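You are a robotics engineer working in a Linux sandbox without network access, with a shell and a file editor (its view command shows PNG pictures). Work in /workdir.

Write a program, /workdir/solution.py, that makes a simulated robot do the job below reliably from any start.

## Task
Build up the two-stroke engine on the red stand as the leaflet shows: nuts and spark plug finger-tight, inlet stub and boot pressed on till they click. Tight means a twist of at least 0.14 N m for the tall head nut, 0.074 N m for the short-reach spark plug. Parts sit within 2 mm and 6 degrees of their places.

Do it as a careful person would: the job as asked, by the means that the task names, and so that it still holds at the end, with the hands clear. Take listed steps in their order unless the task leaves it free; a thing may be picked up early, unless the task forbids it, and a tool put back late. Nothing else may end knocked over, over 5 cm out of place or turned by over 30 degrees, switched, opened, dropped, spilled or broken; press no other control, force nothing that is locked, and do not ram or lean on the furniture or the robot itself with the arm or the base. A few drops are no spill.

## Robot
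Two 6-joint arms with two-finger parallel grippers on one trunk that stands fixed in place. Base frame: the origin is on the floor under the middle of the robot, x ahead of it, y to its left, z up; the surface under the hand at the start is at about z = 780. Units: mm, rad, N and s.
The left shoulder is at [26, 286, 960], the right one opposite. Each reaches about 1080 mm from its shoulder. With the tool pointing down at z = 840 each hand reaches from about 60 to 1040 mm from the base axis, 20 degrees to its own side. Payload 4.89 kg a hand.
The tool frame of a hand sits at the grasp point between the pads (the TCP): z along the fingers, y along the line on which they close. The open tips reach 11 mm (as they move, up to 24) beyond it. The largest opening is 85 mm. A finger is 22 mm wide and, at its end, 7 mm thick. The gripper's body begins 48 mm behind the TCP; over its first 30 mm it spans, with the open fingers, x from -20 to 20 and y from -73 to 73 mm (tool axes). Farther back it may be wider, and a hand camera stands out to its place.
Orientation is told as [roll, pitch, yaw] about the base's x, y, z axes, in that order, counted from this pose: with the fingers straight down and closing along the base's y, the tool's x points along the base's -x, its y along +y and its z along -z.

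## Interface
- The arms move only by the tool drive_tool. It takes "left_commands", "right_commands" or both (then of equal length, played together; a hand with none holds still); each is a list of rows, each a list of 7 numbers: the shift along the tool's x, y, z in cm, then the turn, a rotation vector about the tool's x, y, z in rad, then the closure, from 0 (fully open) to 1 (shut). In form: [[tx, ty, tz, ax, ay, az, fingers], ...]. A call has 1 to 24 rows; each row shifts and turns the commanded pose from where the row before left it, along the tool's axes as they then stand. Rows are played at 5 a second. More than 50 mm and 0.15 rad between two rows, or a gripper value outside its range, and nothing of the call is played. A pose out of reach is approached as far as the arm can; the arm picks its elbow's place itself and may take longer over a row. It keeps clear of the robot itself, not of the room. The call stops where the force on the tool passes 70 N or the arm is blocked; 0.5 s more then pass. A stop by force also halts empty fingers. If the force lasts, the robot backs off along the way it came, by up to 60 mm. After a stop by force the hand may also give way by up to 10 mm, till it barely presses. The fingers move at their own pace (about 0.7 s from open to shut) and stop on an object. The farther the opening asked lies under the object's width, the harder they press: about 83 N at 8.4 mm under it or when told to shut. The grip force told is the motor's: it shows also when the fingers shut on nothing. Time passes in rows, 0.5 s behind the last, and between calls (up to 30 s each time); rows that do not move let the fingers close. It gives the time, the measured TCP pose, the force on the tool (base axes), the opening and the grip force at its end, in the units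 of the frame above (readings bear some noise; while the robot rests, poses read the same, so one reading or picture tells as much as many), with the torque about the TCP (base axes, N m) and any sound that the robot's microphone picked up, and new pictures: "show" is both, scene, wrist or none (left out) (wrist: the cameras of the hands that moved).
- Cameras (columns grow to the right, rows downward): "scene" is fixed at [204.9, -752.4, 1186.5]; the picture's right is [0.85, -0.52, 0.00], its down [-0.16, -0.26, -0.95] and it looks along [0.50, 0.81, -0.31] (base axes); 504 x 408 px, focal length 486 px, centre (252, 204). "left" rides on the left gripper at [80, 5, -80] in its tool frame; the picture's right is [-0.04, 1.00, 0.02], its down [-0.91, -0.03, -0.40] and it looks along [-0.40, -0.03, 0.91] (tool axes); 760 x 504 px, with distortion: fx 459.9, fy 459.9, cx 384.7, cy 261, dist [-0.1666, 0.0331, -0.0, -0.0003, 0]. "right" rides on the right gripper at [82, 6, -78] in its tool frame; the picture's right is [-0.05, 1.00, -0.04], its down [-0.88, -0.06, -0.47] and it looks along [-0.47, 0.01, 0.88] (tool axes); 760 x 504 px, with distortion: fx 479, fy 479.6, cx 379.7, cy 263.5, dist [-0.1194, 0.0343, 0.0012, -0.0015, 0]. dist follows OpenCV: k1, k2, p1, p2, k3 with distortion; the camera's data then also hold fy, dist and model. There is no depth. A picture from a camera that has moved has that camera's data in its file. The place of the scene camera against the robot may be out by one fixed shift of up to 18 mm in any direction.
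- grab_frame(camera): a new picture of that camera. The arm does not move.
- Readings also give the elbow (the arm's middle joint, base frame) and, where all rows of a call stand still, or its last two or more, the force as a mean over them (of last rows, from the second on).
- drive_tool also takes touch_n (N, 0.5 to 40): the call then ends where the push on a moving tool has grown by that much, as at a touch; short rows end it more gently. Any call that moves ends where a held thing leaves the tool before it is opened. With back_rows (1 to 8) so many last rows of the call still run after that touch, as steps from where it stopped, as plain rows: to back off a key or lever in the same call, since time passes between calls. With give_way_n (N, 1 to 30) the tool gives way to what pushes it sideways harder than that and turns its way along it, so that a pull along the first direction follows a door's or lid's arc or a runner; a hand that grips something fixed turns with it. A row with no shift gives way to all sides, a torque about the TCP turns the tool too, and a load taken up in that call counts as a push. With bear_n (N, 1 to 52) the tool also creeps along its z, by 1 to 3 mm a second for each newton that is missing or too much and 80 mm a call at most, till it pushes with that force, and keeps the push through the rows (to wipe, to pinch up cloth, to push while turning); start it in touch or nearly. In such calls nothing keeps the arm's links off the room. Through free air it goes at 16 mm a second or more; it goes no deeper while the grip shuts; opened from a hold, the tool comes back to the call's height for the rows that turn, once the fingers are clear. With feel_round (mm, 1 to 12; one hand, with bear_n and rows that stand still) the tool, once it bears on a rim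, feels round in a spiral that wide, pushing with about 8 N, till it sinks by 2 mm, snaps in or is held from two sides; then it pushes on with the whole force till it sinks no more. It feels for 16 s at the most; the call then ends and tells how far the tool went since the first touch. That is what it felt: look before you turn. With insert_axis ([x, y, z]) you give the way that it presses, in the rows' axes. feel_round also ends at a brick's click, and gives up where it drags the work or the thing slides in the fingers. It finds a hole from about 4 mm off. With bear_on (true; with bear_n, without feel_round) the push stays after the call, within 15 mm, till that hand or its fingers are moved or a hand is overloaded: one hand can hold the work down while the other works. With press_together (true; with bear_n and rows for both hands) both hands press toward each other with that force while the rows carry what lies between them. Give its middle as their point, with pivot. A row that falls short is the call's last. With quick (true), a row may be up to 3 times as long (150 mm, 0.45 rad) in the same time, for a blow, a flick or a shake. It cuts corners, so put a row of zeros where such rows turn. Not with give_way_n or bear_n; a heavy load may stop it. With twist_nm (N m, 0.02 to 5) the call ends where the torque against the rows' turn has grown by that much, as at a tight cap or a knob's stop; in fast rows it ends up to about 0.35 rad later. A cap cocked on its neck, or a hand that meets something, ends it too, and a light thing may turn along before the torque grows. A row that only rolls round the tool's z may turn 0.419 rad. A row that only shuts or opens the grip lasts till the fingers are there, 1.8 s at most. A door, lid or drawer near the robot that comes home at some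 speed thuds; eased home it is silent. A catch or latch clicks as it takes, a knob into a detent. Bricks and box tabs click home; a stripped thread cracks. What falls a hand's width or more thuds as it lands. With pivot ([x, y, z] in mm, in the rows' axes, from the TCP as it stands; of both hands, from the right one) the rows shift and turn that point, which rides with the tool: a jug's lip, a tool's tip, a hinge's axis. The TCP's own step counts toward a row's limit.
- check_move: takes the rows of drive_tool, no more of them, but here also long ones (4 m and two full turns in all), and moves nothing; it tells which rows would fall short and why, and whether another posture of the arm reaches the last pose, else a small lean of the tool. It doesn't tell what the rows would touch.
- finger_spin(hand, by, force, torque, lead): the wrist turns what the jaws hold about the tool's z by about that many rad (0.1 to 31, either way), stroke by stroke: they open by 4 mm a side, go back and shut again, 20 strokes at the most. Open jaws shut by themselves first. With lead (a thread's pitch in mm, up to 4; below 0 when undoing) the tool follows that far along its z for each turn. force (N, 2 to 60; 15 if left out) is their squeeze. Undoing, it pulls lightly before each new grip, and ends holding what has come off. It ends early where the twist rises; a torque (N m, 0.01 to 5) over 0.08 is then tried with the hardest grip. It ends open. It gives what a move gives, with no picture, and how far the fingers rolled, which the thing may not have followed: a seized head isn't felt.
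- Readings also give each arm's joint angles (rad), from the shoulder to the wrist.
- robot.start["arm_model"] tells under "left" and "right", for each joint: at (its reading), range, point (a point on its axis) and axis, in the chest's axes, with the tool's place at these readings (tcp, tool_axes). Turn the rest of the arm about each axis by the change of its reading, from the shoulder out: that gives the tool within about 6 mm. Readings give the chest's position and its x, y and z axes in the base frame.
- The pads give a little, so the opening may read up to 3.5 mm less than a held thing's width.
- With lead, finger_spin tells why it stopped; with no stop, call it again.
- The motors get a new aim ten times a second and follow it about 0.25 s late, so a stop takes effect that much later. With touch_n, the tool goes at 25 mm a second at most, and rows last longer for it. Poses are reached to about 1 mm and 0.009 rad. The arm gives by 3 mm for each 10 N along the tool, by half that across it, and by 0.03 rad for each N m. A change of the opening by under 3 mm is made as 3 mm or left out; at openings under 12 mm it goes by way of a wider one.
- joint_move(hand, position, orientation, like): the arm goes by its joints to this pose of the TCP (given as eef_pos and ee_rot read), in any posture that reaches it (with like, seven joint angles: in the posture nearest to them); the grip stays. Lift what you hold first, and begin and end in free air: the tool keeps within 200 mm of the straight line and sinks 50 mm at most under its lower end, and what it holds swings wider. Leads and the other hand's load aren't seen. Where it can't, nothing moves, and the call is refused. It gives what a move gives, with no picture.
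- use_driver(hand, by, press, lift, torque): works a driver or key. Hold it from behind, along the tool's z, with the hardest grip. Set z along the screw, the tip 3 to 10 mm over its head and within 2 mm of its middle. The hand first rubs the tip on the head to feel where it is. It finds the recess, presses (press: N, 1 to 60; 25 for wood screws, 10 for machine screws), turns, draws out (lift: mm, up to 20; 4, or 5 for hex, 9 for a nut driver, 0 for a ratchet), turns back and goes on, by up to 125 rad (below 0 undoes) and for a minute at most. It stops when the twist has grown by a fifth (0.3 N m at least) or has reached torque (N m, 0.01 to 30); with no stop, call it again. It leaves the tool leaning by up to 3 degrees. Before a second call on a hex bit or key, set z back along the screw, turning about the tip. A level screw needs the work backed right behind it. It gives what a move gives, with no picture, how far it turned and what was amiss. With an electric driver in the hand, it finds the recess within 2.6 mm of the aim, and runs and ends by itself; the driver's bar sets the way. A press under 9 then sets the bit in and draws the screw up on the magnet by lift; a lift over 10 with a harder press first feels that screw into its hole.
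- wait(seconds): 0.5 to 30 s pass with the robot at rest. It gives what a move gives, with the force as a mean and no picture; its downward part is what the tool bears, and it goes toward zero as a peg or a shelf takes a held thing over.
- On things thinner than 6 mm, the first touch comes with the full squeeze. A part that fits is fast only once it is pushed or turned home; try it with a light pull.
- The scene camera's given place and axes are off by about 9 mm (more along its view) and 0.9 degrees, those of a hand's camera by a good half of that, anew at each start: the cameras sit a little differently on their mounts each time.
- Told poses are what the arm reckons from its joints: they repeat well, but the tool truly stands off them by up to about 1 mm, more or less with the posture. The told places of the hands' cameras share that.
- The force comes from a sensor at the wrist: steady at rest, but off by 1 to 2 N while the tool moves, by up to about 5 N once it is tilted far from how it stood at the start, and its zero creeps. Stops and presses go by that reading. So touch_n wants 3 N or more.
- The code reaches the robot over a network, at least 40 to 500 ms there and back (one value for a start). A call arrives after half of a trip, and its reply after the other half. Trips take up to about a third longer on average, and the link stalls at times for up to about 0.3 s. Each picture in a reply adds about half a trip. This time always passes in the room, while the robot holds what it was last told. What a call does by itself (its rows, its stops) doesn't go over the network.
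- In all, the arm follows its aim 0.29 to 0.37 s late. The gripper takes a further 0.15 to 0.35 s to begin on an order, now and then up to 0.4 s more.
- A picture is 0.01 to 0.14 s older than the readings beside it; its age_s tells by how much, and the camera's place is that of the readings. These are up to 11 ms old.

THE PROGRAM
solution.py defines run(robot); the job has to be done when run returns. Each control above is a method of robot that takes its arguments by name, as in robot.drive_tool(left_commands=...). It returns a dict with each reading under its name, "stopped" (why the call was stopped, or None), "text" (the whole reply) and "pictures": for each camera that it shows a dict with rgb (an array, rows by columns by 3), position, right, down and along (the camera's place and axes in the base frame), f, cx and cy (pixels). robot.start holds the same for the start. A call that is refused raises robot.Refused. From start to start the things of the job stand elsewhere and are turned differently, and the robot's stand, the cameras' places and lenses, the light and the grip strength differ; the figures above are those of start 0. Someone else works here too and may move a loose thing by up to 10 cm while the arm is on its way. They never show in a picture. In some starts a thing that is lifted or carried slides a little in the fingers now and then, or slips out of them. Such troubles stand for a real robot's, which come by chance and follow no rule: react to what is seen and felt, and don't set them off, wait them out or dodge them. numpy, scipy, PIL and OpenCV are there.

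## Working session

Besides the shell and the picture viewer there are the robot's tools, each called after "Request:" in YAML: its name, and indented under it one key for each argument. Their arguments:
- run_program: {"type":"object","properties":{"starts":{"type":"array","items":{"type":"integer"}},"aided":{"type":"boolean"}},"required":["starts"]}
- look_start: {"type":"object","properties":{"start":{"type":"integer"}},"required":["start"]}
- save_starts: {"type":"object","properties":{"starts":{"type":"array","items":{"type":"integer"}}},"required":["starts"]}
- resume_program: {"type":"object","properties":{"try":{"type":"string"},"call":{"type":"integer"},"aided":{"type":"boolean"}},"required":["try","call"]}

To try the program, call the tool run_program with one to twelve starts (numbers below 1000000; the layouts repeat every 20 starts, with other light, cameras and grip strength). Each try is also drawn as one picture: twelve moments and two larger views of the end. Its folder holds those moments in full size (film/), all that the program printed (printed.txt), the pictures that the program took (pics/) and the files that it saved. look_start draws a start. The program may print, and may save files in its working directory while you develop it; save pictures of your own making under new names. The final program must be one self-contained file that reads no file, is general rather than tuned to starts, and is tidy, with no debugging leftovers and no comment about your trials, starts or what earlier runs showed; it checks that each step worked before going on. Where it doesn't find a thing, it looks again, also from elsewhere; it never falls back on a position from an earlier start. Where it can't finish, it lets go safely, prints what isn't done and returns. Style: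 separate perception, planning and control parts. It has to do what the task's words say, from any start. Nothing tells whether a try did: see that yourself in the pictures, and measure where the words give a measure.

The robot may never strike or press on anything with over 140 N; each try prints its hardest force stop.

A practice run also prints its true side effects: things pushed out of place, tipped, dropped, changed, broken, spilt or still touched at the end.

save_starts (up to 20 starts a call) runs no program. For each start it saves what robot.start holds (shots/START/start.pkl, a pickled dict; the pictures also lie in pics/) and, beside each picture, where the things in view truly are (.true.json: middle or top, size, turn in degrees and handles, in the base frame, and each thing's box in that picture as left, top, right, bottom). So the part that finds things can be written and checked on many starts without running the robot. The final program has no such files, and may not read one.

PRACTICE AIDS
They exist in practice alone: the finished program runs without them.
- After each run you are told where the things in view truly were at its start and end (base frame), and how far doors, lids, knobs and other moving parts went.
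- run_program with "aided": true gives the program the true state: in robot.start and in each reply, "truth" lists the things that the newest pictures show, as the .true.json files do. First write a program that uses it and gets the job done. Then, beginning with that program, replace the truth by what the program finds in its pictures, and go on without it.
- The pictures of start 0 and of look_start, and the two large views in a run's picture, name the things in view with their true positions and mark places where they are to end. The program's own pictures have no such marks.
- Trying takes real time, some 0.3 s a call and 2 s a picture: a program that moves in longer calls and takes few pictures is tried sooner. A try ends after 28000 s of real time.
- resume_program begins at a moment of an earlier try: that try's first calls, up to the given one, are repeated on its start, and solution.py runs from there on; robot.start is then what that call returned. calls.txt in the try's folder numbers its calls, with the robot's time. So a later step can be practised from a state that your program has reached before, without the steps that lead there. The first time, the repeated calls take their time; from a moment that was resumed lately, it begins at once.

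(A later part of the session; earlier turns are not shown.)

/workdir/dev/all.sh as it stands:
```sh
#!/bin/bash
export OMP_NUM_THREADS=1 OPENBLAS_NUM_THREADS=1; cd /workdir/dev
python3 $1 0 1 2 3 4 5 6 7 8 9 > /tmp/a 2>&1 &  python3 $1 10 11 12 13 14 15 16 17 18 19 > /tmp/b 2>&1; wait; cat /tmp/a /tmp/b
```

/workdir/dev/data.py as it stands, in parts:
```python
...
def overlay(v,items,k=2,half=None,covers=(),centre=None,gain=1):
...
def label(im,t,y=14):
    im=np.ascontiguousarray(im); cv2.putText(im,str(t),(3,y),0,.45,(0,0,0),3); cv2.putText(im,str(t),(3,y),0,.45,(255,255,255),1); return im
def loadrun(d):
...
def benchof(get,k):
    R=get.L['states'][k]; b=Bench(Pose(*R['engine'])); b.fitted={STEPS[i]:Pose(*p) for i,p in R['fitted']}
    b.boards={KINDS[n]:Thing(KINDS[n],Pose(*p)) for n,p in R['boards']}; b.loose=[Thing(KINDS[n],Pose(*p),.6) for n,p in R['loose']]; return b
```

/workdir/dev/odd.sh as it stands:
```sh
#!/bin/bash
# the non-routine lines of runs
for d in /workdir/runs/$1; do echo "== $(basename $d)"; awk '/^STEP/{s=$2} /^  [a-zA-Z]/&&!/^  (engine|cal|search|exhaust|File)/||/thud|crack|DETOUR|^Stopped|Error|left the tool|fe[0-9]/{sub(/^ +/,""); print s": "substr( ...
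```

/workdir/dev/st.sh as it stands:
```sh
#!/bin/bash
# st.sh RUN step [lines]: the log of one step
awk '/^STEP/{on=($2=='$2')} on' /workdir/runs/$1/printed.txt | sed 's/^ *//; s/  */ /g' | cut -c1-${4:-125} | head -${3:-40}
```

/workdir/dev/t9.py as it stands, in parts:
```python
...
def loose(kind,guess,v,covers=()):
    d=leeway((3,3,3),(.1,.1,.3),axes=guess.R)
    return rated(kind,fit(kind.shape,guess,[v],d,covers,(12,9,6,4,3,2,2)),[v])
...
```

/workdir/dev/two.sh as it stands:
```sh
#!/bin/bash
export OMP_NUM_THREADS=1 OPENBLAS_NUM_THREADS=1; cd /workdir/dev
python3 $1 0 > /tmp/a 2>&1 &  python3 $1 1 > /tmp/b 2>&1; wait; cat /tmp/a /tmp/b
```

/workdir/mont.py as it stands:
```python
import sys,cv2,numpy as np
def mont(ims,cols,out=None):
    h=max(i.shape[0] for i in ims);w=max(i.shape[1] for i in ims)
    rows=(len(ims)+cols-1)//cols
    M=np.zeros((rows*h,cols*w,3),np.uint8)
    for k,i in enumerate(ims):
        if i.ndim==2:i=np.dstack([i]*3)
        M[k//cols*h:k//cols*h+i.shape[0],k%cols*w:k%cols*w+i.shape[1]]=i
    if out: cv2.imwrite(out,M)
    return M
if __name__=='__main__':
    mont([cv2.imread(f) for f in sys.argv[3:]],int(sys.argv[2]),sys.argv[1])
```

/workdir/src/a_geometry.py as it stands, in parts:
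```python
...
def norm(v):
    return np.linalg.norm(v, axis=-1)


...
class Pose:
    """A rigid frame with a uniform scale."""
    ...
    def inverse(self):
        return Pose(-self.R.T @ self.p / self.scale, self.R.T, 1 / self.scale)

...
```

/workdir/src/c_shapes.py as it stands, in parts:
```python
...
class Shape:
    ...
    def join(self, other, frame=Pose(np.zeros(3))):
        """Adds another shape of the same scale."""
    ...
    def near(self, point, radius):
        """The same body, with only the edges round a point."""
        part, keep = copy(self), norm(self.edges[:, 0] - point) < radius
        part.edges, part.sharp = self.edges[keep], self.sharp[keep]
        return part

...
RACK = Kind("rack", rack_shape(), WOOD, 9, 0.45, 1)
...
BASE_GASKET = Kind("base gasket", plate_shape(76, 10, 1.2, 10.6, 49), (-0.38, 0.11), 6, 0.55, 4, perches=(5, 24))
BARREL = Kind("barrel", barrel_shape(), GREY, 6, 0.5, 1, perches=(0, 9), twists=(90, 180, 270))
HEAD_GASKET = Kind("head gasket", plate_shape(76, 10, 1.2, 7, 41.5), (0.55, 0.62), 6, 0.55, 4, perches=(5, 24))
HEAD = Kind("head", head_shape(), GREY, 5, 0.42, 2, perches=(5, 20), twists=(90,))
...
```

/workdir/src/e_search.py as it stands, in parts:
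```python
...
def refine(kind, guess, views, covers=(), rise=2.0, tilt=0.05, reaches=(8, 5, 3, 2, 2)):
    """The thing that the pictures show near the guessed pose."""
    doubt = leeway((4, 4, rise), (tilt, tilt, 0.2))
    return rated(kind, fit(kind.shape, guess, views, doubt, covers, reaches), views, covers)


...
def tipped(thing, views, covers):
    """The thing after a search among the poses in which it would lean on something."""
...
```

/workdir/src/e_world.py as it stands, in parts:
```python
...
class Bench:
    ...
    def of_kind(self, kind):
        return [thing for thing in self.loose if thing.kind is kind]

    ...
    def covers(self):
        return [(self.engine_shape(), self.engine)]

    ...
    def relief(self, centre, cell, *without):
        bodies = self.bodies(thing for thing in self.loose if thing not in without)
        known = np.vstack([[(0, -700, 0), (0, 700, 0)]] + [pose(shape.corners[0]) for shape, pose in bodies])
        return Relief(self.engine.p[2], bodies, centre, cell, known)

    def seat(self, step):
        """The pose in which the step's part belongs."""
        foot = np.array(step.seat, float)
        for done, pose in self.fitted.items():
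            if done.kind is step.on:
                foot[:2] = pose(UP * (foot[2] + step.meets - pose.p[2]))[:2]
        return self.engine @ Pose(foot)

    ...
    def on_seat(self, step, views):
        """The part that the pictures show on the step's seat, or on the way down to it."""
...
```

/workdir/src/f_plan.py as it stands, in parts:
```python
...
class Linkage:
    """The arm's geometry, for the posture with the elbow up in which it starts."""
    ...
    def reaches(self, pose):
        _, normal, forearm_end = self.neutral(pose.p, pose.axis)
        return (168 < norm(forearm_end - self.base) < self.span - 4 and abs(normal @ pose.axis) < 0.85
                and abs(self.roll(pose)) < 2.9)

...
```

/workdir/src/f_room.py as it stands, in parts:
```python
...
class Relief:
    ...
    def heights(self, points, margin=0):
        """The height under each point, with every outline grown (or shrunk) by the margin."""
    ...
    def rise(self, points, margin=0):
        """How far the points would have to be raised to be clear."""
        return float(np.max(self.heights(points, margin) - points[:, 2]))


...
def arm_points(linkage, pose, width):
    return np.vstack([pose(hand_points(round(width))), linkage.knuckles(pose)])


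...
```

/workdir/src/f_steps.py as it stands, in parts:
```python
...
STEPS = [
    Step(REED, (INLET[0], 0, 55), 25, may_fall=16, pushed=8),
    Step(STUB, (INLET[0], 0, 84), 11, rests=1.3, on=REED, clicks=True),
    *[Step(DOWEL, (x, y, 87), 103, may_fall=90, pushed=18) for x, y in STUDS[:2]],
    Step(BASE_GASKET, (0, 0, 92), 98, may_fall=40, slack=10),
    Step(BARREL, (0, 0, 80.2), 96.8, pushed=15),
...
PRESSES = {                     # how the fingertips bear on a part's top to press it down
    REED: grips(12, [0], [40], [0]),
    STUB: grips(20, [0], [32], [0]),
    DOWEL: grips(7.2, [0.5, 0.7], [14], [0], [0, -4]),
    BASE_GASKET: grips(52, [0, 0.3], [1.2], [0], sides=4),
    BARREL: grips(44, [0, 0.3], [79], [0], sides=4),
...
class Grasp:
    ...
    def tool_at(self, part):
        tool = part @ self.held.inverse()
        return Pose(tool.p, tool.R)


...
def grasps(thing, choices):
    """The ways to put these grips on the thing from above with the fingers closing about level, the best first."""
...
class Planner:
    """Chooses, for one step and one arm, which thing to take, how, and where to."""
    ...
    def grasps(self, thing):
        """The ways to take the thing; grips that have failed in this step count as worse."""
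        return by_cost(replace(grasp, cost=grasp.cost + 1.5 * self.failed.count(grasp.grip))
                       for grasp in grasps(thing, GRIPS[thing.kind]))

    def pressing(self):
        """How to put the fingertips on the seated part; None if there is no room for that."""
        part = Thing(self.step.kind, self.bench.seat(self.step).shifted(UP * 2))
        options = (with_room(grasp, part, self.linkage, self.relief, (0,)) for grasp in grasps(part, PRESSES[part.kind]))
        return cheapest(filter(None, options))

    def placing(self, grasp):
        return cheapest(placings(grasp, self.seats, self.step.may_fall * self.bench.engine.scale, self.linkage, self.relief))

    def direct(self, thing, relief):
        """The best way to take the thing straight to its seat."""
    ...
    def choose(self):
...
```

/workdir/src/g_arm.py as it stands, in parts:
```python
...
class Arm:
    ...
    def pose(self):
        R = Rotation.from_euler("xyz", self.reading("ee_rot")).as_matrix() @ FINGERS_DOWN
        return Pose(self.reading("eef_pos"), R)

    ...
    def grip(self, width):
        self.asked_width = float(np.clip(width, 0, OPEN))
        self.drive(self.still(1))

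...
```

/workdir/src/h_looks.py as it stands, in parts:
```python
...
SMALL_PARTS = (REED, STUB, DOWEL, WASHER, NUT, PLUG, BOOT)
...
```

```bash
cd /workdir/dev && cat why.py; cat data.py; cat ../src/f_plan.py; ls ../runs | tr '\n' ' '
```

```text
# why.py RUN step: what the planner makes of the state before a step
from data import *
G=loadrun(sys.argv[1]); k=int(sys.argv[2]); b=benchof(G,k); st=STEPS[k]
lk=Linkage(G.L['states'][k]['model']['right' if st.kind in SMALL_PARTS else 'left'],np.array([0,0,960.]))
if not any(t.kind is st.kind for t in b.loose): b.loose+=[Thing(st.kind,Pose(*p)) for t,n,p,s in G.L['log'][-1]['fits'] if t=='search']
P=Planner(b,st,lk)
for t in b.loose:
    if t.kind is st.kind:
        print(t.middle,'tray',b.boards[TRAY].pose.inverse()(t.middle),'tilt %.0f'%np.degrees(t.pose.tilt),'R2',t.pose.R[2],'near',[(o.kind.name,round(norm(o.middle-t.middle))) for o in b.loose if 0<norm(o.middle-t.middle)<70])
        rel=b.relief(t.middle,.5,t); gs=P.grasps(t); rm=[g for g in (with_room(g,t,lk,rel) for g in gs) if g]
        print(' grasps',len(gs),'room',len(rm),[round(g.cost,1) for g in by_cost(rm)[:4]],'placings',sum(bool(P.placing(g)) for g in by_cost(rm)[:30]))
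print(P.choose().cost)
import glob,pickle,sys,os,time,json
sys.path.insert(0,'/workdir')
from mont import mont
for f in sorted(glob.glob('/workdir/src/*.py')): exec(compile(open(f).read(),f,'exec'))
KINDS={k.name:k for k in list(globals().values()) if isinstance(k,Kind)}; SHAPES={n:k.shape for n,k in KINDS.items()}
np.set_printoptions(precision=2,suppress=True,linewidth=170)
def survey(s):
    d=[x for x in glob.glob(f'/workdir/runs/00[567]_start{s}')][0]
    L=pickle.load(open(d+'/log.pkl','rb')); fs=sorted(glob.glob(d+'/pics/*.png'))[3:]
    M={'left':Mount(),'right':Mount()}; out=[]
    for e,f in zip(L['log'],fs):
        assert e['side'] in f
        v=View(dict(e['cam'],rgb=cv2.imread(f)[:,:,::-1]),M[e['side']]); v.tag=e['tag']; v.side=e['side']; v.read=e['read']; v.target=e['target']
        v.tool=Pose(np.array(e['read'][v.side+'_eef_pos']),Rotation.from_euler('xyz',e['read'][v.side+'_ee_rot']).as_matrix()@FINGERS_DOWN)
        if 'mask_hand' in globals(): mask_hand(v,v.tool,85)
        out.append(v)
    cf=f'/workdir/dev/cal/{s}.pkl'
    if os.path.exists(cf):
        for k,(p,R) in pickle.load(open(cf,'rb')).items(): M[k].error=Pose(p,R)
    return out,L['truth']
def scale_of(T):
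    nom={'finn':(84,97,79),'gree':(76,76),'cyli':(84,84,24),'reed':(40,46,40),'rubb':(31,31,32)}
    a=np.array([(x,n) for t in T for x,n in zip(t.get('size',()),nom.get(t['name'][:4],()))]); return a[:,0]@a[:,1]/(a[:,1]@a[:,1])
def rect(v,pose,z,x0,x1,y0,y1,k=4,grid=10):
    X,Y=np.meshgrid(np.arange(x0,x1,1/k),np.arange(y1,y0,-1/k))
    im=sample(v.rgb,v.project(pose(np.dstack([X,Y,X*0+z]))),cv2.INTER_CUBIC,cv2.BORDER_CONSTANT)[:,:,::-1].copy()
    for x in range(-300,300,grid):
        for y in range(-300,300,grid): cv2.circle(im,(int((x-x0)*k),int((y1-y)*k)),2 if x==0 or y==0 else 1,(0,255,0) if x*y else (255,0,0),-1)
    return im
def tpose(T,name,i=0):
    t=[t for t in T if t['name'].startswith(name)][i]
    return Pose(np.array([*t['centre'][:2],t['foot_top_z'][0]]),turn_z(np.radians(t['yaw'])),scale_of(T))
def runview(f,mount):
    return View(dict(json.load(open(f+'.json')),rgb=cv2.imread(f+'.png')[:,:,::-1]),mount)
def overlay(v,items,k=2,half=None,covers=(),centre=None,gain=1):
    im=cv2.resize(v.rgb[:,:,::-1],None,fx=k,fy=k,interpolation=cv2.INTER_CUBIC); allp=[]
    if gain!=1: im=cv2.convertScaleAbs(im,alpha=gain)
    for sh,po in items:
        sh=SHAPES[sh] if isinstance(sh,str) else sh
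        _,px,n=visible_edges(sh,po,v,covers); allp.append(v.project(po(sh.edges[:,0].mean(0))))
        if not len(px): continue
        o,c=edge_offsets(v,px,n,2.)
        for p,g in zip(px,c*np.exp(-.5*o*o/.81)): cv2.circle(im,tuple(np.round(((p+.5)*k-.5)*8).astype(int)),7,(0,255,0) if g>.4 else (255,0,255),-1,cv2.LINE_AA,3)
    if half:
        c=(np.mean(allp,0) if centre is None else v.project(centre))*k
        im=cv2.warpAffine(im,np.array([[1,0,round(half-c[0])],[0,1,round(half-c[1])]],float),(2*half,2*half))
    return im
def label(im,t,y=14):
    im=np.ascontiguousarray(im); cv2.putText(im,str(t),(3,y),0,.45,(0,0,0),3); cv2.putText(im,str(t),(3,y),0,.45,(255,255,255),1); return im
def loadrun(d):
    d=glob.glob(f'/workdir/runs/{d}')[0]
    L=pickle.load(open(d+'/log.pkl','rb')); fs=[f for f in glob.glob(d+'/pics/*.png') if 'scene' not in f and '/000_' not in f]
    fs.sort(key=lambda f:int(os.path.basename(f).split('_')[0]))
    M={'left':Mount(),'right':Mount()}
    for k,t in L['mounts'].items(): M[k].error=Pose(*t)
    def get(i):
        e,f=L['log'][i],fs[i]; assert e['side'] in f
        v=runview(f[:-4],M[e['side']]); v.side=e['side']; v.tool=Pose(*e['tool']); v.width=e['width']; v.e=e; v.file=f; v.i=i
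        v.fits=[(t,k,Pose(*p),sc) for t,k,p,sc in e['fits']]
        mask_hand(v,v.tool,v.width); return v
    get.L=L; get.n=len(L['log']); get.dir=d
    return get
def benchof(get,k):
    R=get.L['states'][k]; b=Bench(Pose(*R['engine'])); b.fitted={STEPS[i]:Pose(*p) for i,p in R['fitted']}
    b.boards={KINDS[n]:Thing(KINDS[n],Pose(*p)) for n,p in R['boards']}; b.loose=[Thing(KINDS[n],Pose(*p),.6) for n,p in R['loose']]; return b
# =====================================================================================
# Planning: what an arm can reach
# =====================================================================================

class Linkage:
    """The arm's geometry, for the posture with the elbow up in which it starts."""

    def __init__(self, model, chest):
        points, axes = np.array(model["point"], float), np.array(model["axis"], float)
        self.base = points[0] + chest
        self.offset = (points[6] - points[0]) @ axes[1]
        self.hand = abs((np.array(model["tcp"]) - points[5]) @ axes[6])
        self.wrist = abs((points[6] - points[5]) @ axes[5])
        self.span = norm(points[3] - points[0]) + norm(points[4] - points[3])
        self.parked = Pose(self.base * [1, 1.15, 1] + [270, 0, 290], tool_axes(0))   # out of the other arm's way

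    def neutral(self, p, axis):
        """The tool's axes with the last joint at zero, the normal of the arm's plane and the forearm's end."""
        centre = p - self.hand * axis
        out = (centre - self.base) * FLAT
        normal = turn_z(heading(out) - np.arcsin(np.clip(self.offset / norm(out), -1, 1)))[:, 1]
        x = unit(np.cross(normal, axis))
        return np.array([x, np.cross(axis, x), axis]).T, normal, centre + self.wrist * x - self.offset * normal

    def roll(self, pose):
        return heading(self.neutral(pose.p, pose.axis)[0].T @ pose.R[:, 0])

    def reaches(self, pose):
        _, normal, forearm_end = self.neutral(pose.p, pose.axis)
        return (168 < norm(forearm_end - self.base) < self.span - 4 and abs(normal @ pose.axis) < 0.85
                and abs(self.roll(pose)) < 2.9)

    def drawn_in(self, pose):
        """The pose, brought nearer on the level if the arm would have to stretch fully for it."""
        out = self.neutral(pose.p, pose.axis)[2] - self.base
        return pose.shifted(-unit(out * FLAT) * max(0.0, norm(out[:2]) - np.sqrt((self.span - 2) ** 2 - out[2] ** 2)))

    def knuckles(self, pose):
        """Points on the housings of the three wrist joints, and on the forearm."""
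        _, normal, forearm_end = self.neutral(pose.p, pose.axis)
        out = forearm_end - self.base
        elbow = self.base + (out + unit(np.cross(out, normal)) * np.sqrt(max(0.0, self.span ** 2 - out @ out))) / 2
        middles = np.array([pose.p - self.hand * pose.axis, forearm_end + self.offset * normal,
                            *np.linspace(forearm_end, elbow, 7)])
        return (middles[:, None] + 62 * unit(list(product((-1, 0, 1), repeat=3)))).reshape(-1, 3)

    def strain(self, pose):
        """A small cost for poses near the joints' limits."""
        _, normal, forearm_end = self.neutral(pose.p, pose.axis)
        stretch = max(0.0, norm(forearm_end - self.base) - self.span + 60) / 30
        return 0.03 * self.roll(pose) ** 2 + 2 * (normal @ pose.axis) ** 4 + stretch ** 2

    def between(self, start, goal, step):
        """Poses along a straight line on which the last joint turns within its range."""
        swing = turn_vector(turn_between(start.axis, goal.axis))
        first, last = self.roll(start), self.roll(goal)
        count = int(np.ceil(max(norm(goal.p - start.p) / step, np.hypot(norm(swing), last - first) / 0.12, 1)))
        poses = []
        for share in np.arange(1, count + 1) / count:
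            p = start.p + share * (goal.p - start.p)
            axes = self.neutral(p, turn(share * swing) @ start.axis)[0]
            poses.append(self.drawn_in(Pose(p, axes @ turn_z(first + share * (last - first)))))
        return poses


003_start0 004_start0 005_start0 005_start1 005_start2 005_start3 006_start10 006_start11 006_start12 006_start13 006_start14 006_start15 006_start4 006_start5 006_start6 006_start7 006_start8 006_start9 007_start16 007_start17 007_start18 007_start19 008_start0 009_start0 010_start0 011_start0 012_start0 013_start0 014_start0 015_start0 016_start0 017_start0 018_start0 019_start0 020_start2 020_start3 021_start0 021_start1 021_start10 021_start2 021_start3 021_start4 021_start5 021_start6 021_start7 021_start8 022_start7 023_start12 023_start17 024_start0 024_start17 024_start6 024_start9 025_start0 025_start6 025_start9 026_start0 026_start101 026_start107 026_start111 026_start113 026_start114 026_start115 026_start116 026_start117 026_start118 026_start119 026_start9 027_start1009 027_start120 027_start122 027_start123 027_start124 027_start125 027_start126 027_start131 027_start135 027_start29 027_start49 027_start9 028_start1009 028_start109 028_start29 028_start49 028_start69 028_start89 028_start9 029_start29 029_start49 029_start69 029_start9 030_start29 030_start49 030_start69 030_start9 031_start49 031_start69 031_start89 031_start9 032_start1009 032_start109 032_start29 032_start49 032_start69 032_start89 032_start9 033_start140 033_start141 033_start142 033_start143 033_start144 033_start145 033_start146 033_start148 033_start150 033_start151 033_start155 033_start158 
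```

```bash
cd /workdir/dev && cat > t31.py <<'EOF'
# planner over all steps from the state that the latest run of each layout surveyed
from data import *
import re as _re
def latest(s):
    ds=[d for d in sorted(glob.glob('/workdir/runs/0[2-9]*_start*')) if int(d.split('start')[1])%20==s and os.path.exists(d+'/log.pkl')]
    for d in ds[::-1]:
        L=pickle.load(open(d+'/log.pkl','rb'))
        if 'states' in L and 0 in L['states'] and len(L['states'][0]['loose'])==18: return os.path.basename(d)
if __name__=='__main__':
  for s in map(int,sys.argv[1:]):
    d=latest(s)
    if not d: print(s,'no run'); continue
    G=loadrun(d); b=benchof(G,0); t0=time.time(); o=[]
    LK={k:Linkage(G.L['states'][0]['model'][k],np.array([0,0,960.])) for k in ('left','right')}
    for st in STEPS:
        lk=LK['right' if st.kind in SMALL_PARTS else 'left']
        for k in range(4):
            t=Planner(b,st,lk).choose()
            if t.to_seat: break
            t.thing.pose=t.placing.part; g=t.grasp.grip; o.append('(%s %.1f/%.1f a%.1f%s)'%(t.thing.kind.name[:2],t.cost,t.grasp.cost,g.angle,'E'*g.endwise))
        if st.kind in PRESSES and not Planner(b,st,lk).pressing(): o.append("nopress:"+st.kind.name[:6])
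        b.fitted[st]=Pose(np.array(st.seat,float))
        if t.thing: b.loose.remove(t.thing); g=t.grasp
        if t.cost>3 or (st.kind.radius>40 and g.grip.angle): o.append(st.kind.name[:6]+('[%.1f/%.1f f%.0f a%.2f]'%(t.cost,g.cost,t.placing.fall,g.grip.angle) if t.thing else '[NONE]'))
    print(s,d,' '.join(o),'t %.0f'%(time.time()-t0),flush=True)
EOF
time ./all.sh t31.py
```

```text
0 033_start140 dowel[4.5/1.9 f19 a0.00] t 13
1 033_start141 head g[2.4/1.7 f5 a0.25] (nu 4.5/2.0 a2.1) boot[4.4/3.1 f0 a-1.25] t 15
2 033_start142 nut[3.5/3.5 f0 a1.07] (nu 4.9/2.2 a1.6E) (nu 4.3/1.7 a2.1) t 20
3 033_start143  t 10
4 033_start144 (nu 4.8/2.1 a1.6E) (bo 4.1/2.0 a1.6) t 18
5 033_start145 (nu 5.2/2.5 a-1.6E) t 13
6 033_start146 (nu 4.5/1.8 a1.6E) (nu 4.5/1.9 a1.6E) (bo 3.7/1.6 a1.6) t 21
7 026_start107 (wa 6.9/3.3 a-1.0) (nu 4.7/2.1 a1.6E) (nu 5.0/2.3 a1.6E) boot[3.8/3.8 f0 a1.07] t 20
8 033_start148  t 9
9 no run
10 033_start150 (re 6.7/3.2 a1.2) (nu 4.3/1.6 a2.1) (nu 4.8/2.1 a-1.6E) t 17
11 033_start151 (re 12.1/3.2 a1.2) reed b[5.3/4.5 f0 a1.00] (nu 5.0/2.3 a2.1) (nu 6.7/4.0 a1.6) t 20
12 023_start12 dowel[4.4/0.5 f29 a0.50] (nu 3.7/1.0 a1.6) (nu 5.0/2.3 a1.6) (bo 3.9/1.6 a1.6) t 24
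13 026_start113 head g[2.4/1.7 f5 a0.25] (nu 5.3/2.7 a1.6E) (nu 5.5/2.7 a1.6E) t 18
14 no run
15 033_start155 (nu 5.4/2.7 a1.6E) t 13
16 no run
17 026_start117 base g[4.4/0.0 f9 a0.00] barrel[1.6/1.5 f0 a0.30] (he 7.6/3.2 a-1.0) head g[2.2/1.5 f5 a0.25] head[1.9/1.6 f0 a0.30] nut[3.3/3.3 f0 a1.07] t 12
18 033_start158 (nu 4.8/2.0 a1.6E) (sp 5.1/3.0 a1.6E) t 16
19 026_start119 dowel[3.2/0.0 f17 a0.50] nut[4.5/4.5 f0 a1.07] t 11
real	2m19.142s
user	4m24.352s
sys	0m4.295s
```

```bash
cd /workdir/dev && cat > t32.py <<'EOF'
from data import *
def show(d,k):
    G=loadrun(d); b=benchof(G,k); st=STEPS[k]
    lk=Linkage(G.L['states'][k]['model']['right' if st.kind in SMALL_PARTS else 'left'],np.array([0,0,960.]))
    P=Planner(b,st,lk)
    for t in b.of_kind(st.kind):
        r=P.direct(t,b.relief(t.middle,.5,t))
        print(d,k,t.middle,'direct %.1f'%r.cost, r.grasp and (round(r.grasp.cost,1),r.grasp.grip,round(r.placing.cost,1),round(r.placing.fall,1)),[(o.kind.name,round(norm(o.middle-t.middle))) for o in b.loose if 0<norm(o.middle-t.middle)<60])
if sys.argv[1]=='0':
    for k in (8,11): show('026_start107',k)
else:
    for k in (4,6): show('026_start117',k)
    show('033_start140',3); show('026_start0',3)
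EOF
./two.sh t32.py; ./odd.sh '026_start107' ; ./odd.sh 026_start117; grep plan ../runs/026_start107/printed.txt | sed -n 8,13p;  grep plan ../runs/026_start117/printed.txt | sed -n 5,9p
```

```text
026_start107 8 [ 529.59 -201.41  802.81] direct 9.8 (np.float64(9.0), Grip(width=15, angle=0, height=0, past=2, aside=0, cost=0.0, sides=24, wall=0.0, endwise=False, phase=0.0, scraping=False), np.float64(0.8), 6.3) [('washer', 43), ('spark plug', 43), ('nut', 21)]
026_start107 8 [ 535.31 -158.53  802.81] direct 1.1 (np.float64(0.3), Grip(width=15, angle=0, height=0, past=2, aside=0, cost=0.0, sides=24, wall=0.0, endwise=False, phase=0.0, scraping=False), np.float64(0.8), 6.3) [('washer', 43), ('washer', 43), ('nut', 47)]
026_start107 8 [ 541.34 -116.32  802.81] direct 1.1 (np.float64(0.3), Grip(width=15, angle=0, height=0, past=2, aside=0, cost=0.0, sides=24, wall=0.0, endwise=False, phase=0.0, scraping=False), np.float64(0.8), 6.3) [('washer', 43), ('washer', 43), ('nut', 52)]
026_start107 8 [546.61 -73.55 802.81] direct 1.1 (np.float64(0.3), Grip(width=15, angle=0, height=0, past=2, aside=0, cost=0.0, sides=24, wall=0.0, endwise=False, phase=0.0, scraping=False), np.float64(0.8), 6.3) [('washer', 43), ('nut', 41)]
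026_start107 11 [ 529.59 -201.41  802.81] direct 10.2 (np.float64(9.0), Grip(width=15, angle=0, height=0, past=2, aside=0, cost=0.0, sides=24, wall=0.0, endwise=False, phase=0.0, scraping=False), np.float64(1.1), 6.5) [('spark plug', 43), ('nut', 21)]
026_start117 4 [669.69 124.5  797.5 ] direct 4.4 (np.float64(0.0), Grip(width=76, angle=0, height=0, past=3.2, aside=0, cost=0.0, sides=4, wall=0.0, endwise=False, phase=0.0, scraping=False), np.float64(4.4), 9.4) []
026_start117 6 [692.58 237.74 797.63] direct inf None []
033_start140 3 [ 730.89 -113.23  794.85] direct 4.5 (np.float64(1.9), Grip(width=9.9, angle=0, height=9, past=3, aside=7, cost=1.5, sides=24, wall=0.0, endwise=False, phase=0.0, scraping=False), np.float64(2.6), 19.5) []
Traceback (most recent call last):
  File "/workdir/dev/t32.py", line 13, in <module>
    show('033_start140',3); show('026_start0',3)
                            ~~~~^^^^^^^^^^^^^^^^
  File "/workdir/dev/t32.py", line 3, in show
    G=loadrun(d); b=benchof(G,k); st=STEPS[k]
                    ~~~~~~~^^^^^
  File "/workdir/dev/data.py", line 64, in benchof
    R=get.L['states'][k]; b=Bench(Pose(*R['engine'])); b.fitted={STEPS[i]:Pose(*p) for i,p in R['fitted']}
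      ~~~~~~~~~~~~~~~^^^
KeyError: 3
== 026_start107
12: the nut is gone from its place
14: plan DETOUR nut [585. -89. 800.] 4.7/2.1 a1.57 h10 p1 s0 E open 8.0 fall 0.0
15: plan DETOUR nut [ 730. -270.  800.] 5.0/2.3 a1.57 h10 p1 s7 E open 8.0 fall 0.0
15: stopped in row 3 (right hand): the arm was blocked (forearm on something outside
15: the fingers missed the nut
15: plan DETOUR nut [ 730. -267.  800.] 5.0/2.4 a1.57 h10 p1.5 s-8 open 8.0 fall 0.0
16: the spark plug has moved
17: 1785  d[ 95.6 231.7 216.9] F[-2.5 -1.7 -1.8] Tz0.03 w14.0/0 the held thing left 
17: stopped in row 24 (right hand): the held thing left the tool; the commanded pose
17: plan DETOUR boot [713. -54. 795.] 4.5/2.3 a1.57 h22 p2 s0 E open 8.0 fall 0.0
== 026_start117
1: 232  d[ 0.1  0.2 33.1] F[ 0.5  0.  -0.6] Tz0.00 w18.0/0 the held thing left the 
12: the nut has moved
12: 690 be8,fe3.5 d[-1.4 -0.5 -3.9] F[ 1.7  2.2 -2.8] Tz-0.03 w14.0/25 it sank and b
13: the nut is gone from its place
15: 1188 be8,fe3.5 d[0.1 0.2 0.2] F[ 1.3  0.6 -1.7] Tz0.00 w14.0/29 it sank and bear
15: 1190  d[ 0.7  0.3 24.9] F[ 1.7  1.5 -2. ] Tz-0.02 w5.2/0 the held thing left the
15: stopped in row 4 (right hand): the held thing left the tool; the commanded pose 
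    plan seat [713. 393. 813.] 0.1/0.0 a0.00 h17 p4 s0 open 8.0 fall 0.0
    plan seat [ 535. -159.  803.] 1.1/0.3 a0.00 h0 p2 s0 open 8.0 fall 6.3
    plan seat [547. -74. 803.] 1.1/0.3 a0.00 h0 p2 s0 open 8.0 fall 6.4
    plan seat [ 541. -116.  803.] 1.1/0.3 a0.00 h0 p2 s0 open 8.0 fall 6.3
    plan seat [ 530. -201.  803.] 5.5/4.6 a0.00 h0 p0 s0 open 4.0 fall 4.5
    plan seat [ 671. -152.  800.] 0.6/0.6 a1.07 h10 p1.5 s0 open 8.0 fall 0.0
    plan seat [670. 125. 798.] 4.4/0.0 a0.00 h0 p3.2 s0 open 7.7 fall 9.4
    plan seat [798.  99. 822.] 1.6/1.5 a0.30 h66 p4 s0 open 8.0 fall 0.0
    plan seat [693. 238. 798.] 9.1/6.0 a0.00 h0 p0 s0 open 7.7 fall 0.0
    plan seat [814. 217. 804.] 1.9/1.6 a0.30 h19 p4 s0 open 8.0 fall 0.0
    plan seat [ 557. -313.  792.] 1.3/0.3 a0.00 h0 p2 s0 open 8.0 fall 8.3
```

```bash
cd /workdir/dev && cat > t33.py <<'EOF'
from data import *
d,k=sys.argv[1],int(sys.argv[2])
G=loadrun(d); b=benchof(G,k); st=STEPS[k]
lk=Linkage(G.L['states'][k]['model']['right' if st.kind in SMALL_PARTS else 'left'],np.array([0,0,960.]))
P=Planner(b,st,lk); print('engine',b.engine.p,np.degrees(b.engine.yaw),b.engine.scale)
for t in b.of_kind(st.kind):
    rel=b.relief(t.middle,.5,t); print(t.middle,np.degrees(t.pose.yaw),np.degrees(t.pose.tilt),[(x.kind.name,x.pose.p) for x in b.boards.values()])
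    for g in P.grasps(t)[:12]:
        tool=g.tool_at(t.pose); pts=arm_points(lk,tool,min(g.width+4,85)); r=rel.heights(pts,0)-pts[:,2]; i=r.argmax()
        pl=P.placing(g)
        print(g.grip.angle,'yaw %.0f'%np.degrees(tool.yaw),lk.reaches(tool),'rise %.1f'%r.max(),tool.inverse()(pts[i]),'shut %.1f'%rel.rise(arm_points(lk,tool,g.width),0),pl and round(pl.cost,1))
EOF
python3 t33.py 026_start117 6
```

```text
engine [763.22 -95.03 772.95] -74.22243785146533 1.0167342584102665
[692.58 237.74 797.63] 50.819805773080006 0.0 [('tray', array([ 649.22, -371.87,  772.95])), ('rack', array([669.69, 124.5 , 772.49]))]
0 yaw 51 True rise 1.7 [ -9.17 -40.5   12.09] shut 3.2 3.4
0 yaw -129 True rise 1.7 [-1.83 48.   12.09] shut 3.2 3.4
0 yaw -39 True rise 1.7 [  3.67 -40.5   12.09] shut 3.2 3.4
0 yaw 141 True rise 1.7 [-9.17 40.5  12.09] shut 3.2 3.4
0.25 yaw -129 True rise 4.7 [ 9.17 40.5  12.09] shut 6.1 0.7
0.25 yaw 51 True rise 4.7 [  9.17 -40.5   12.09] shut 6.1 0.7
0.25 yaw -39 True rise 4.7 [  9.17 -40.5   12.09] shut 6.1 0.7
0.25 yaw 141 True rise 1.5 [-3.67 40.5  12.09] shut 3.8 0.7
-0.25 yaw -129 True rise 4.7 [-9.17 40.5  12.09] shut 6.1 0.9
-0.25 yaw 51 True rise 4.7 [ -9.17 -40.5   12.09] shut 6.1 0.9
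-0.25 yaw -39 True rise 1.5 [  3.67 -40.5   12.09] shut 3.8 0.9
-0.25 yaw 141 True rise 4.7 [-9.17 40.5  12.09] shut 6.1 0.9
```

```bash
cd /workdir/dev && grep -n -A12 'def rack_shape' ../src/c_shapes.py; cat sh.py; grep -n -A6 'STEP 6' ../runs/026_start117/printed.txt
```

```text
213:def rack_shape():
214-    """The board for the large parts. The origin is under the base gasket, and x points away from the head gasket."""
215-    shape = Shape(3.0, 120).solid(slab(260, 283, 0, -70, 76.5), 0, BOARD_Z, "top")
216-    return shape.solid(slab(28, 84), BOARD_Z, 24, "").solid(slab(24, 84, 0, -135), BOARD_Z, 24, "")
217-
218-
219-@dataclass(eq=False)
220-class Kind:
221-    """What the things of one sort look like, and how they may be found."""
222-    name: str
223-    shape: Shape
224-    tint: tuple                 # redness and yellowness
225-    step: float                 # how finely it has to be searched for
# sh.py RUN i j k ... [half=130 k=2 cols=5 raw=1 full=1]: crops of logged pictures with the fits drawn -> v/a.png
from data import *
o=dict(half=130,k=2,cols=5,raw=0,full=0,gain=1); ims=[]
for a in sys.argv[1:]:
    if '=' in a: o[a.split('=')[0]]=eval(a.split('=')[1])
for a in sys.argv[1:]:
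    if '=' in a: continue
    if 'start' in a: G=loadrun(a); nm=a.split('start')[1]; continue
    v=G(int(a)); it=[(k,p) for t,k,p,s in v.fits if k!='engine']
    c=np.mean([p(KINDS[k].middle) for k,p in it],0) if it else v.pose([0,0,150])
    im=overlay(v,[] if o['raw'] else it,o['k'],None if o['full'] else o['half'],centre=c,gain=o['gain'])
    ims.append(label(im,'s%s #%s '%(nm,a)+' '.join('%s %.2f'%(t,s) for t,k,p,s in v.fits[:2] if k!='engine')))
while len(ims)%min(o['cols'],len(ims)): ims.append(ims[0]*0)
cv2.imwrite('/workdir/v/a.png',np.vstack([np.hstack(ims[i:i+o['cols']]) for i in range(0,len(ims),o['cols'])]))
109:STEP 6 head gasket t 456 call 224 real 758
110-    plan seat [693. 238. 798.] 9.1/6.0 a0.00 h0 p0 s0 open 7.7 fall 0.0
111-    again #55 0.80 [-0.36 -0.24  0.  ] 0 deg
112-      465 to4 d[ 0.7  1.4 -6.4] F[ 0.2 -0.5  0.2] Tz0.01 w85.2/0  
113-    hand #56 0.78 [ 0.53 -0.24  0.  ] [-1.3 -0.2  0.2] w77.5/18
114-    hand #57 0.78 [ 0.05  0.1  -0.  ] [-0.   0.   0.1] w77.2/16
115-    follow 0.60 [-0.19 -0.09  0.  ] 0.04
```

```bash
cd /workdir/dev && cat > t34.py <<'EOF'
from data import *
G=loadrun('026_start117'); b=benchof(G,6); ims=[]
L=[i for i in range(G.n) if G.L['log'][i]['side']=='left'][:5]
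for i in L[1:4]+[55,56]:
    v=G(i); ims.append(label(overlay(v,[(RACK.shape.near(np.array([-135,0,24.]),60),b.boards[RACK].pose)],2 if i<50 else 1,190,centre=b.boards[RACK].pose([-135,0,24])),i))
ims.append(ims[0]*0)
cv2.imwrite('../v/a.png',np.vstack([np.hstack(ims[:3]),np.hstack(ims[3:])]))
print(b.boards[RACK].pose([-135,0,24]),b.boards[RACK].pose.inverse()(b.of_kind(HEAD_GASKET)[0].middle))
from t31 import latest
for s in range(20):
    d=latest(s)
    if d:
        b=benchof(loadrun(d),0); R=b.boards[RACK].pose.inverse()
        print(s,R(b.of_kind(HEAD_GASKET)[0].middle),['%.0f'%((np.degrees((R@b.of_kind(k)[0].pose).yaw)+45)%90-45) for k in (BASE_GASKET,HEAD_GASKET)],R(b.of_kind(HEAD)[0].pose.p),R(b.of_kind(BARREL)[0].pose.p),'%.3f'%b.engine.scale)
EOF
python3 t34.py
```

```text
[696.89 259.04 796.89] [-113.63    0.     24.72]
0 [-134.72    0.     24.93] ['0', '11'] [-132.57  125.13   19.39] [ 14.08 194.64   8.03] 0.943
1 [-120.91    0.     24.6 ] ['-0', '-2'] [-121.76  135.54   20.04] [ -7.56 195.53   9.9 ] 0.941
2 [-121.26   -0.     24.82] ['0', '30'] [-121.15  143.81   20.26] [ -0.63 136.71  11.61] 1.069
3 [-123.94    0.     24.48] ['1', '5'] [-142.02  138.92   19.65] [ -9.19 194.43   9.7 ] 0.942
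4 [-124.05    0.     24.12] ['-1', '9'] [-123.2   139.13   19.33] [ 25.04 107.9   10.44] 1.043
5 [-139.89    0.     23.31] ['-0', '-11'] [-141.29  135.28   17.72] [ 50.04 213.38   6.2 ] 0.936
6 [-125.48    0.     24.73] ['0', '-16'] [-137.84  126.04   19.22] [ 54.   172.4    7.81] 0.943
7 [-122.84    0.     24.78] ['-0', '11'] [-137.8   130.89   20.21] [-22.18 185.05  10.64] 0.978
8 [-122.35    0.     24.63] ['0', '-8'] [-126.99  122.24   20.35] [-26.4  180.64  10.16] 1.067
10 [-111.61   -0.     24.44] ['2', '-2'] [-114.55  118.7    20.17] [ 23.52 172.94  11.27] 1.054
11 [-135.13    0.     23.73] ['0', '14'] [-123.94  142.62   18.42] [  0.06 154.99   7.36] 0.958
12 [-126.55    0.     24.61] ['-0', '10'] [-109.5   147.43   19.36] [ 37.04 199.88   8.74] 0.947
13 [-121.75    0.     24.75] ['0', '-19'] [-114.95  119.38   19.53] [ 56.81 108.46   7.94] 0.924
15 [-130.34    0.     24.31] ['0', '17'] [-123.09  131.6    19.91] [ 40.57 187.    10.61] 0.985
17 [-113.63    0.     24.72] ['2', '-28'] [-116.89  121.3    19.46] [ -0.08 129.15   9.91] 1.017
18 [-115.26    0.     24.78] ['-2', '0'] [-111.22  129.17   19.61] [ 41.92 179.53   9.21] 1.007
19 [-123.86    0.     24.89] ['1', '-8'] [-131.22  145.56   19.71] [ 12.96 103.86  10.59] 0.975/workdir/dev/data.py:40: RuntimeWarning: Mean of empty slice.
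  _,px,n=visible_edges(sh,po,v,covers); allp.append(v.project(po(sh.edges[:,0].mean(0))))
numpy/_core/_methods.py:136: RuntimeWarning: invalid value encountered in divide
  ret = um.true_divide(
```

View /workdir/v/a.png

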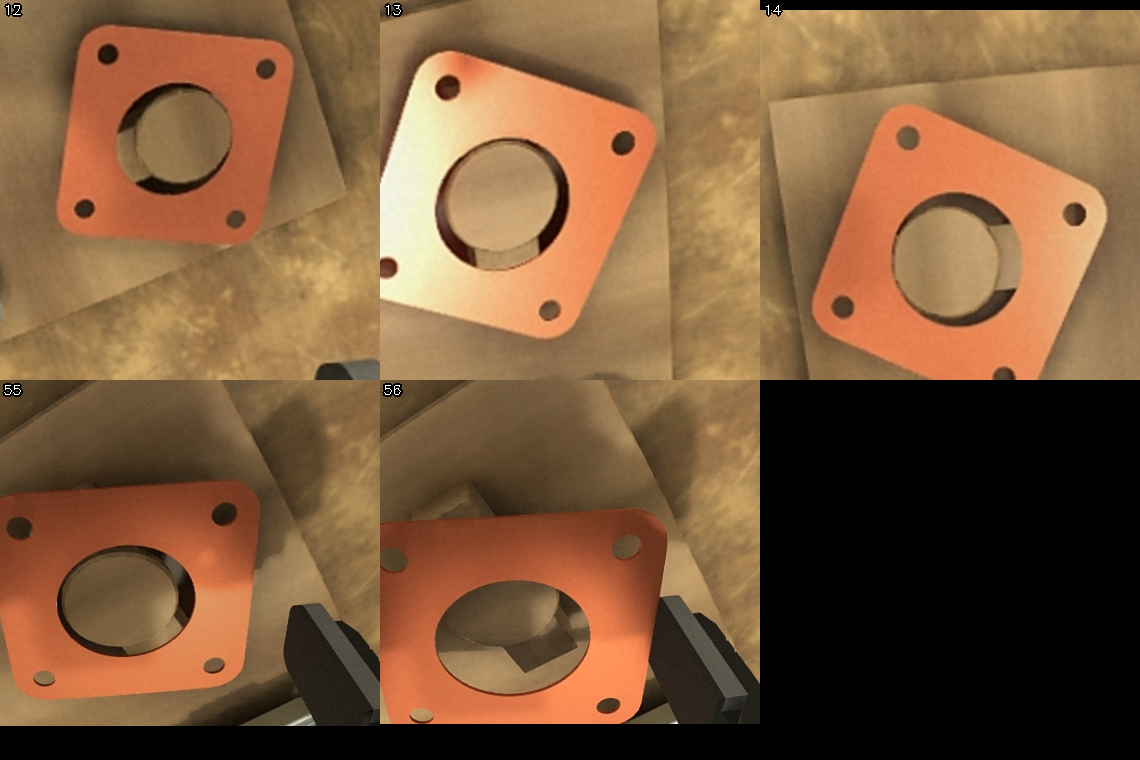

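```bash
cd /workdir && grep -n 'RACK\b\|PERCHES\|BOARD_Z' src/*.py | grep -v RACK_SIDE; for d in runs/02[1-7]* runs/033*; do awk '/^STEP/{on=($2==5||$2==7);n=0} on&&/hand #/&&n++<1{printf "%s ", $NF}' $d/printed.txt; done; echo; cd dev; python3 sh.py 033_start144 106 107 raw=1 half=220 k=1.5
```

```text
src/c_shapes.py:120:BOARD_Z, DECK_Z, STUD_TOP_Z = 9.0, 92.0, 190.0
src/c_shapes.py:121:NEST = Pose(np.array([-72.0, 78.5, BOARD_Z]))                # the middle of the floor of the walled nest on the tray
src/c_shapes.py:202:    shape = Shape(3.0, 120).solid(slab(229, 259), 0, BOARD_Z, "top")
src/c_shapes.py:204:        shape.solid(disc(11, x, y), BOARD_Z, top, "").solid(disc(4.5, x, -51.5), BOARD_Z, 16.5, "")
src/c_shapes.py:206:        shape.solid(disc(diameter, x, y), BOARD_Z, top, "top")
src/c_shapes.py:215:    shape = Shape(3.0, 120).solid(slab(260, 283, 0, -70, 76.5), 0, BOARD_Z, "top")
src/c_shapes.py:216:    return shape.solid(slab(28, 84), BOARD_Z, 24, "").solid(slab(24, 84, 0, -135), BOARD_Z, 24, "")
src/c_shapes.py:249:RACK = Kind("rack", rack_shape(), WOOD, 9, 0.45, 1)
src/c_shapes.py:261:PERCHES = {WASHER: (TRAY, [FLAT_PEG, *WASHER_POSTS]), BASE_GASKET: (RACK, [(0, 0, 24)]), HEAD_GASKET: (RACK, [(-135, 0, 24)])}
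src/e_world.py:129:        self.boards[RACK] = Thing(RACK, Pose(base - UP * RACK.height * scale, turn_z(heading(base - head)), scale))
src/e_world.py:143:        board, spots = PERCHES[thing.kind]
src/f_steps.py:205:    spots = tray(grid(UP * BOARD_Z, 96, 6))
src/f_steps.py:261:        moves, spots = [], self.bench.free_perches(thing) if kind in PERCHES else self.bench.free_spots(thing, 3)
src/h_looks.py:107:        if RACK not in self.bench.boards and {BASE_GASKET, HEAD_GASKET} <= {thing.kind for thing in self.bench.loose}:
w23.1/83 w22.1/83 w23.6/41 w21.6/41 w23.1/74 w21.6/74 w25.2/40 w24.8/40 w23.7/73 w21.9/73 w23.1/53 w21.8/53 w23.7/61 w22.9/60 w23.0/52 w21.2/52 w23.5/71 w22.1/71 w24.4/74 w23.7/74 w26.8/38 w23.5/37 w23.7/61 w22.5/60 w23.2/66 w21.6/66 w23.2/44 w21.7/44 w25.6/75 w24.8/76 w23.1/75 w21.6/74 w24.8/63 w24.1/62 w23.2/96 w23.2/55 w21.6/56 w25.3/87 w24.3/87 w25.2/51 w24.4/51 w23.6/72 w24.1/36 w22.8/37 
```

View /workdir/v/a.png

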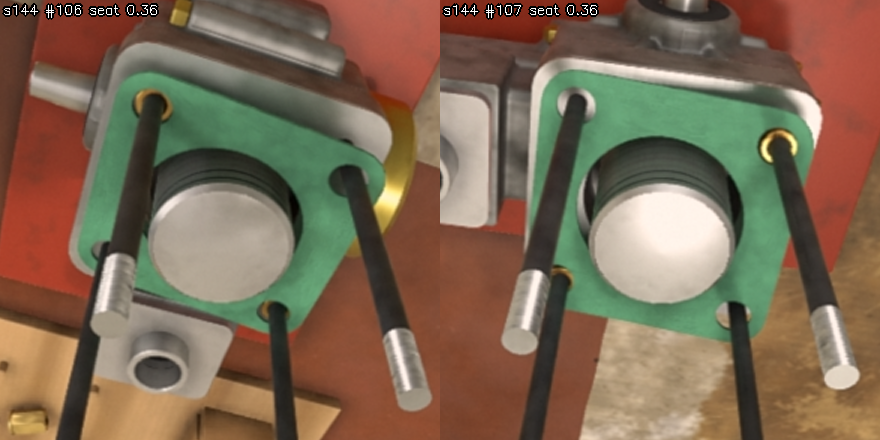

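```bash
cd /workdir/dev && cat > t35.py <<'EOF'
from data import *
G=loadrun('033_start144'); b=benchof(G,4); V=[G(106),G(107)]; st=STEPS[4]
b.engine=[p for t,k,p,s in V[0].fits if k=='engine'][0]
t0=time.time(); r=b.on_seat(st,V); print(r.score,(b.seat(st).inverse()@r.pose).p,r.pose.tilt,time.time()-t0)
t0=time.time(); r2=tipped(r,V,b.covers()); print(r2.score,(b.seat(st).inverse()@r2.pose).p,r2.pose.tilt,np.degrees(r2.pose.yaw-b.engine.yaw),time.time()-t0)
t0=time.time(); r3=refine(st.kind,r.pose,V,b.covers(),4.0,.15,(12,9,6,4,3,2,2)); print(r3.score,(b.seat(st).inverse()@r3.pose).p,r3.pose.tilt,time.time()-t0)
EOF
python3 t35.py; ./st.sh 033_start144 4 40
```

```text
0.3570994857800536 [ 0.38 -0.09 11.85] 0.009763898147525629 0.6554043292999268
0.8077057773569606 [ 0.81 -0.4  10.42] 0.17162943778293305 -0.36446098920978626 0.4565420150756836
0.8082361392430756 [ 0.81 -0.41 10.42] 0.17145613149252223 0.033293962478637695
STEP 4 base gasket t 721 call 303 real 1261
plan seat [654. 207. 804.] 1.8/0.0 a0.00 h0 p3.2 s0 open 5.7 fall 12.6
again #103 0.83 [0.23 0.54 0. ] 0 deg
737 to4 d[-1.4 0. -6.9] F[-0.6 0.2 0.1] Tz0.02 w85.3/0 
light w 79.3 asked 78.1 reads 78.8 f 3.4
levels 78.5:4.6 78.1:3.4
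hand #104 0.49 [-0.61 0.08 0.01] [-0. 0. -0.] w78.8/4
hand #105 0.47 [-0.53 0.01 0. ] [-0. -0. -0.3] w78.8/4
follow 0.74 [ 0.04 0.31 -0. ] -0.02
782 to4.5 d[-0.2 -0.3 -8.3] F[-0.9 0.5 -0.1] Tz0.01 w78.8/4 
786 to4.5 d[ 0.1 -1.2 -85.2] F[-0.9 0.2 0.5] Tz0.00 w78.8/3 
lower aim [0.15 1.04] left 12.6 meets 102.2 fall 12.7
follow 0.55 [-0.26 -0.17 -0. ] 0.22
seat #107 0.36 [ 0.38 -0.09 11.85] y0.3 t0.6
search ba17
search ba8
search ba17
search ba1
search ba11
GIVEN UP the base gasket is not found
TRUE [('gree', [710.0, -33.0, 886.0], [876.0, 896.0])]
base gasket: on
```

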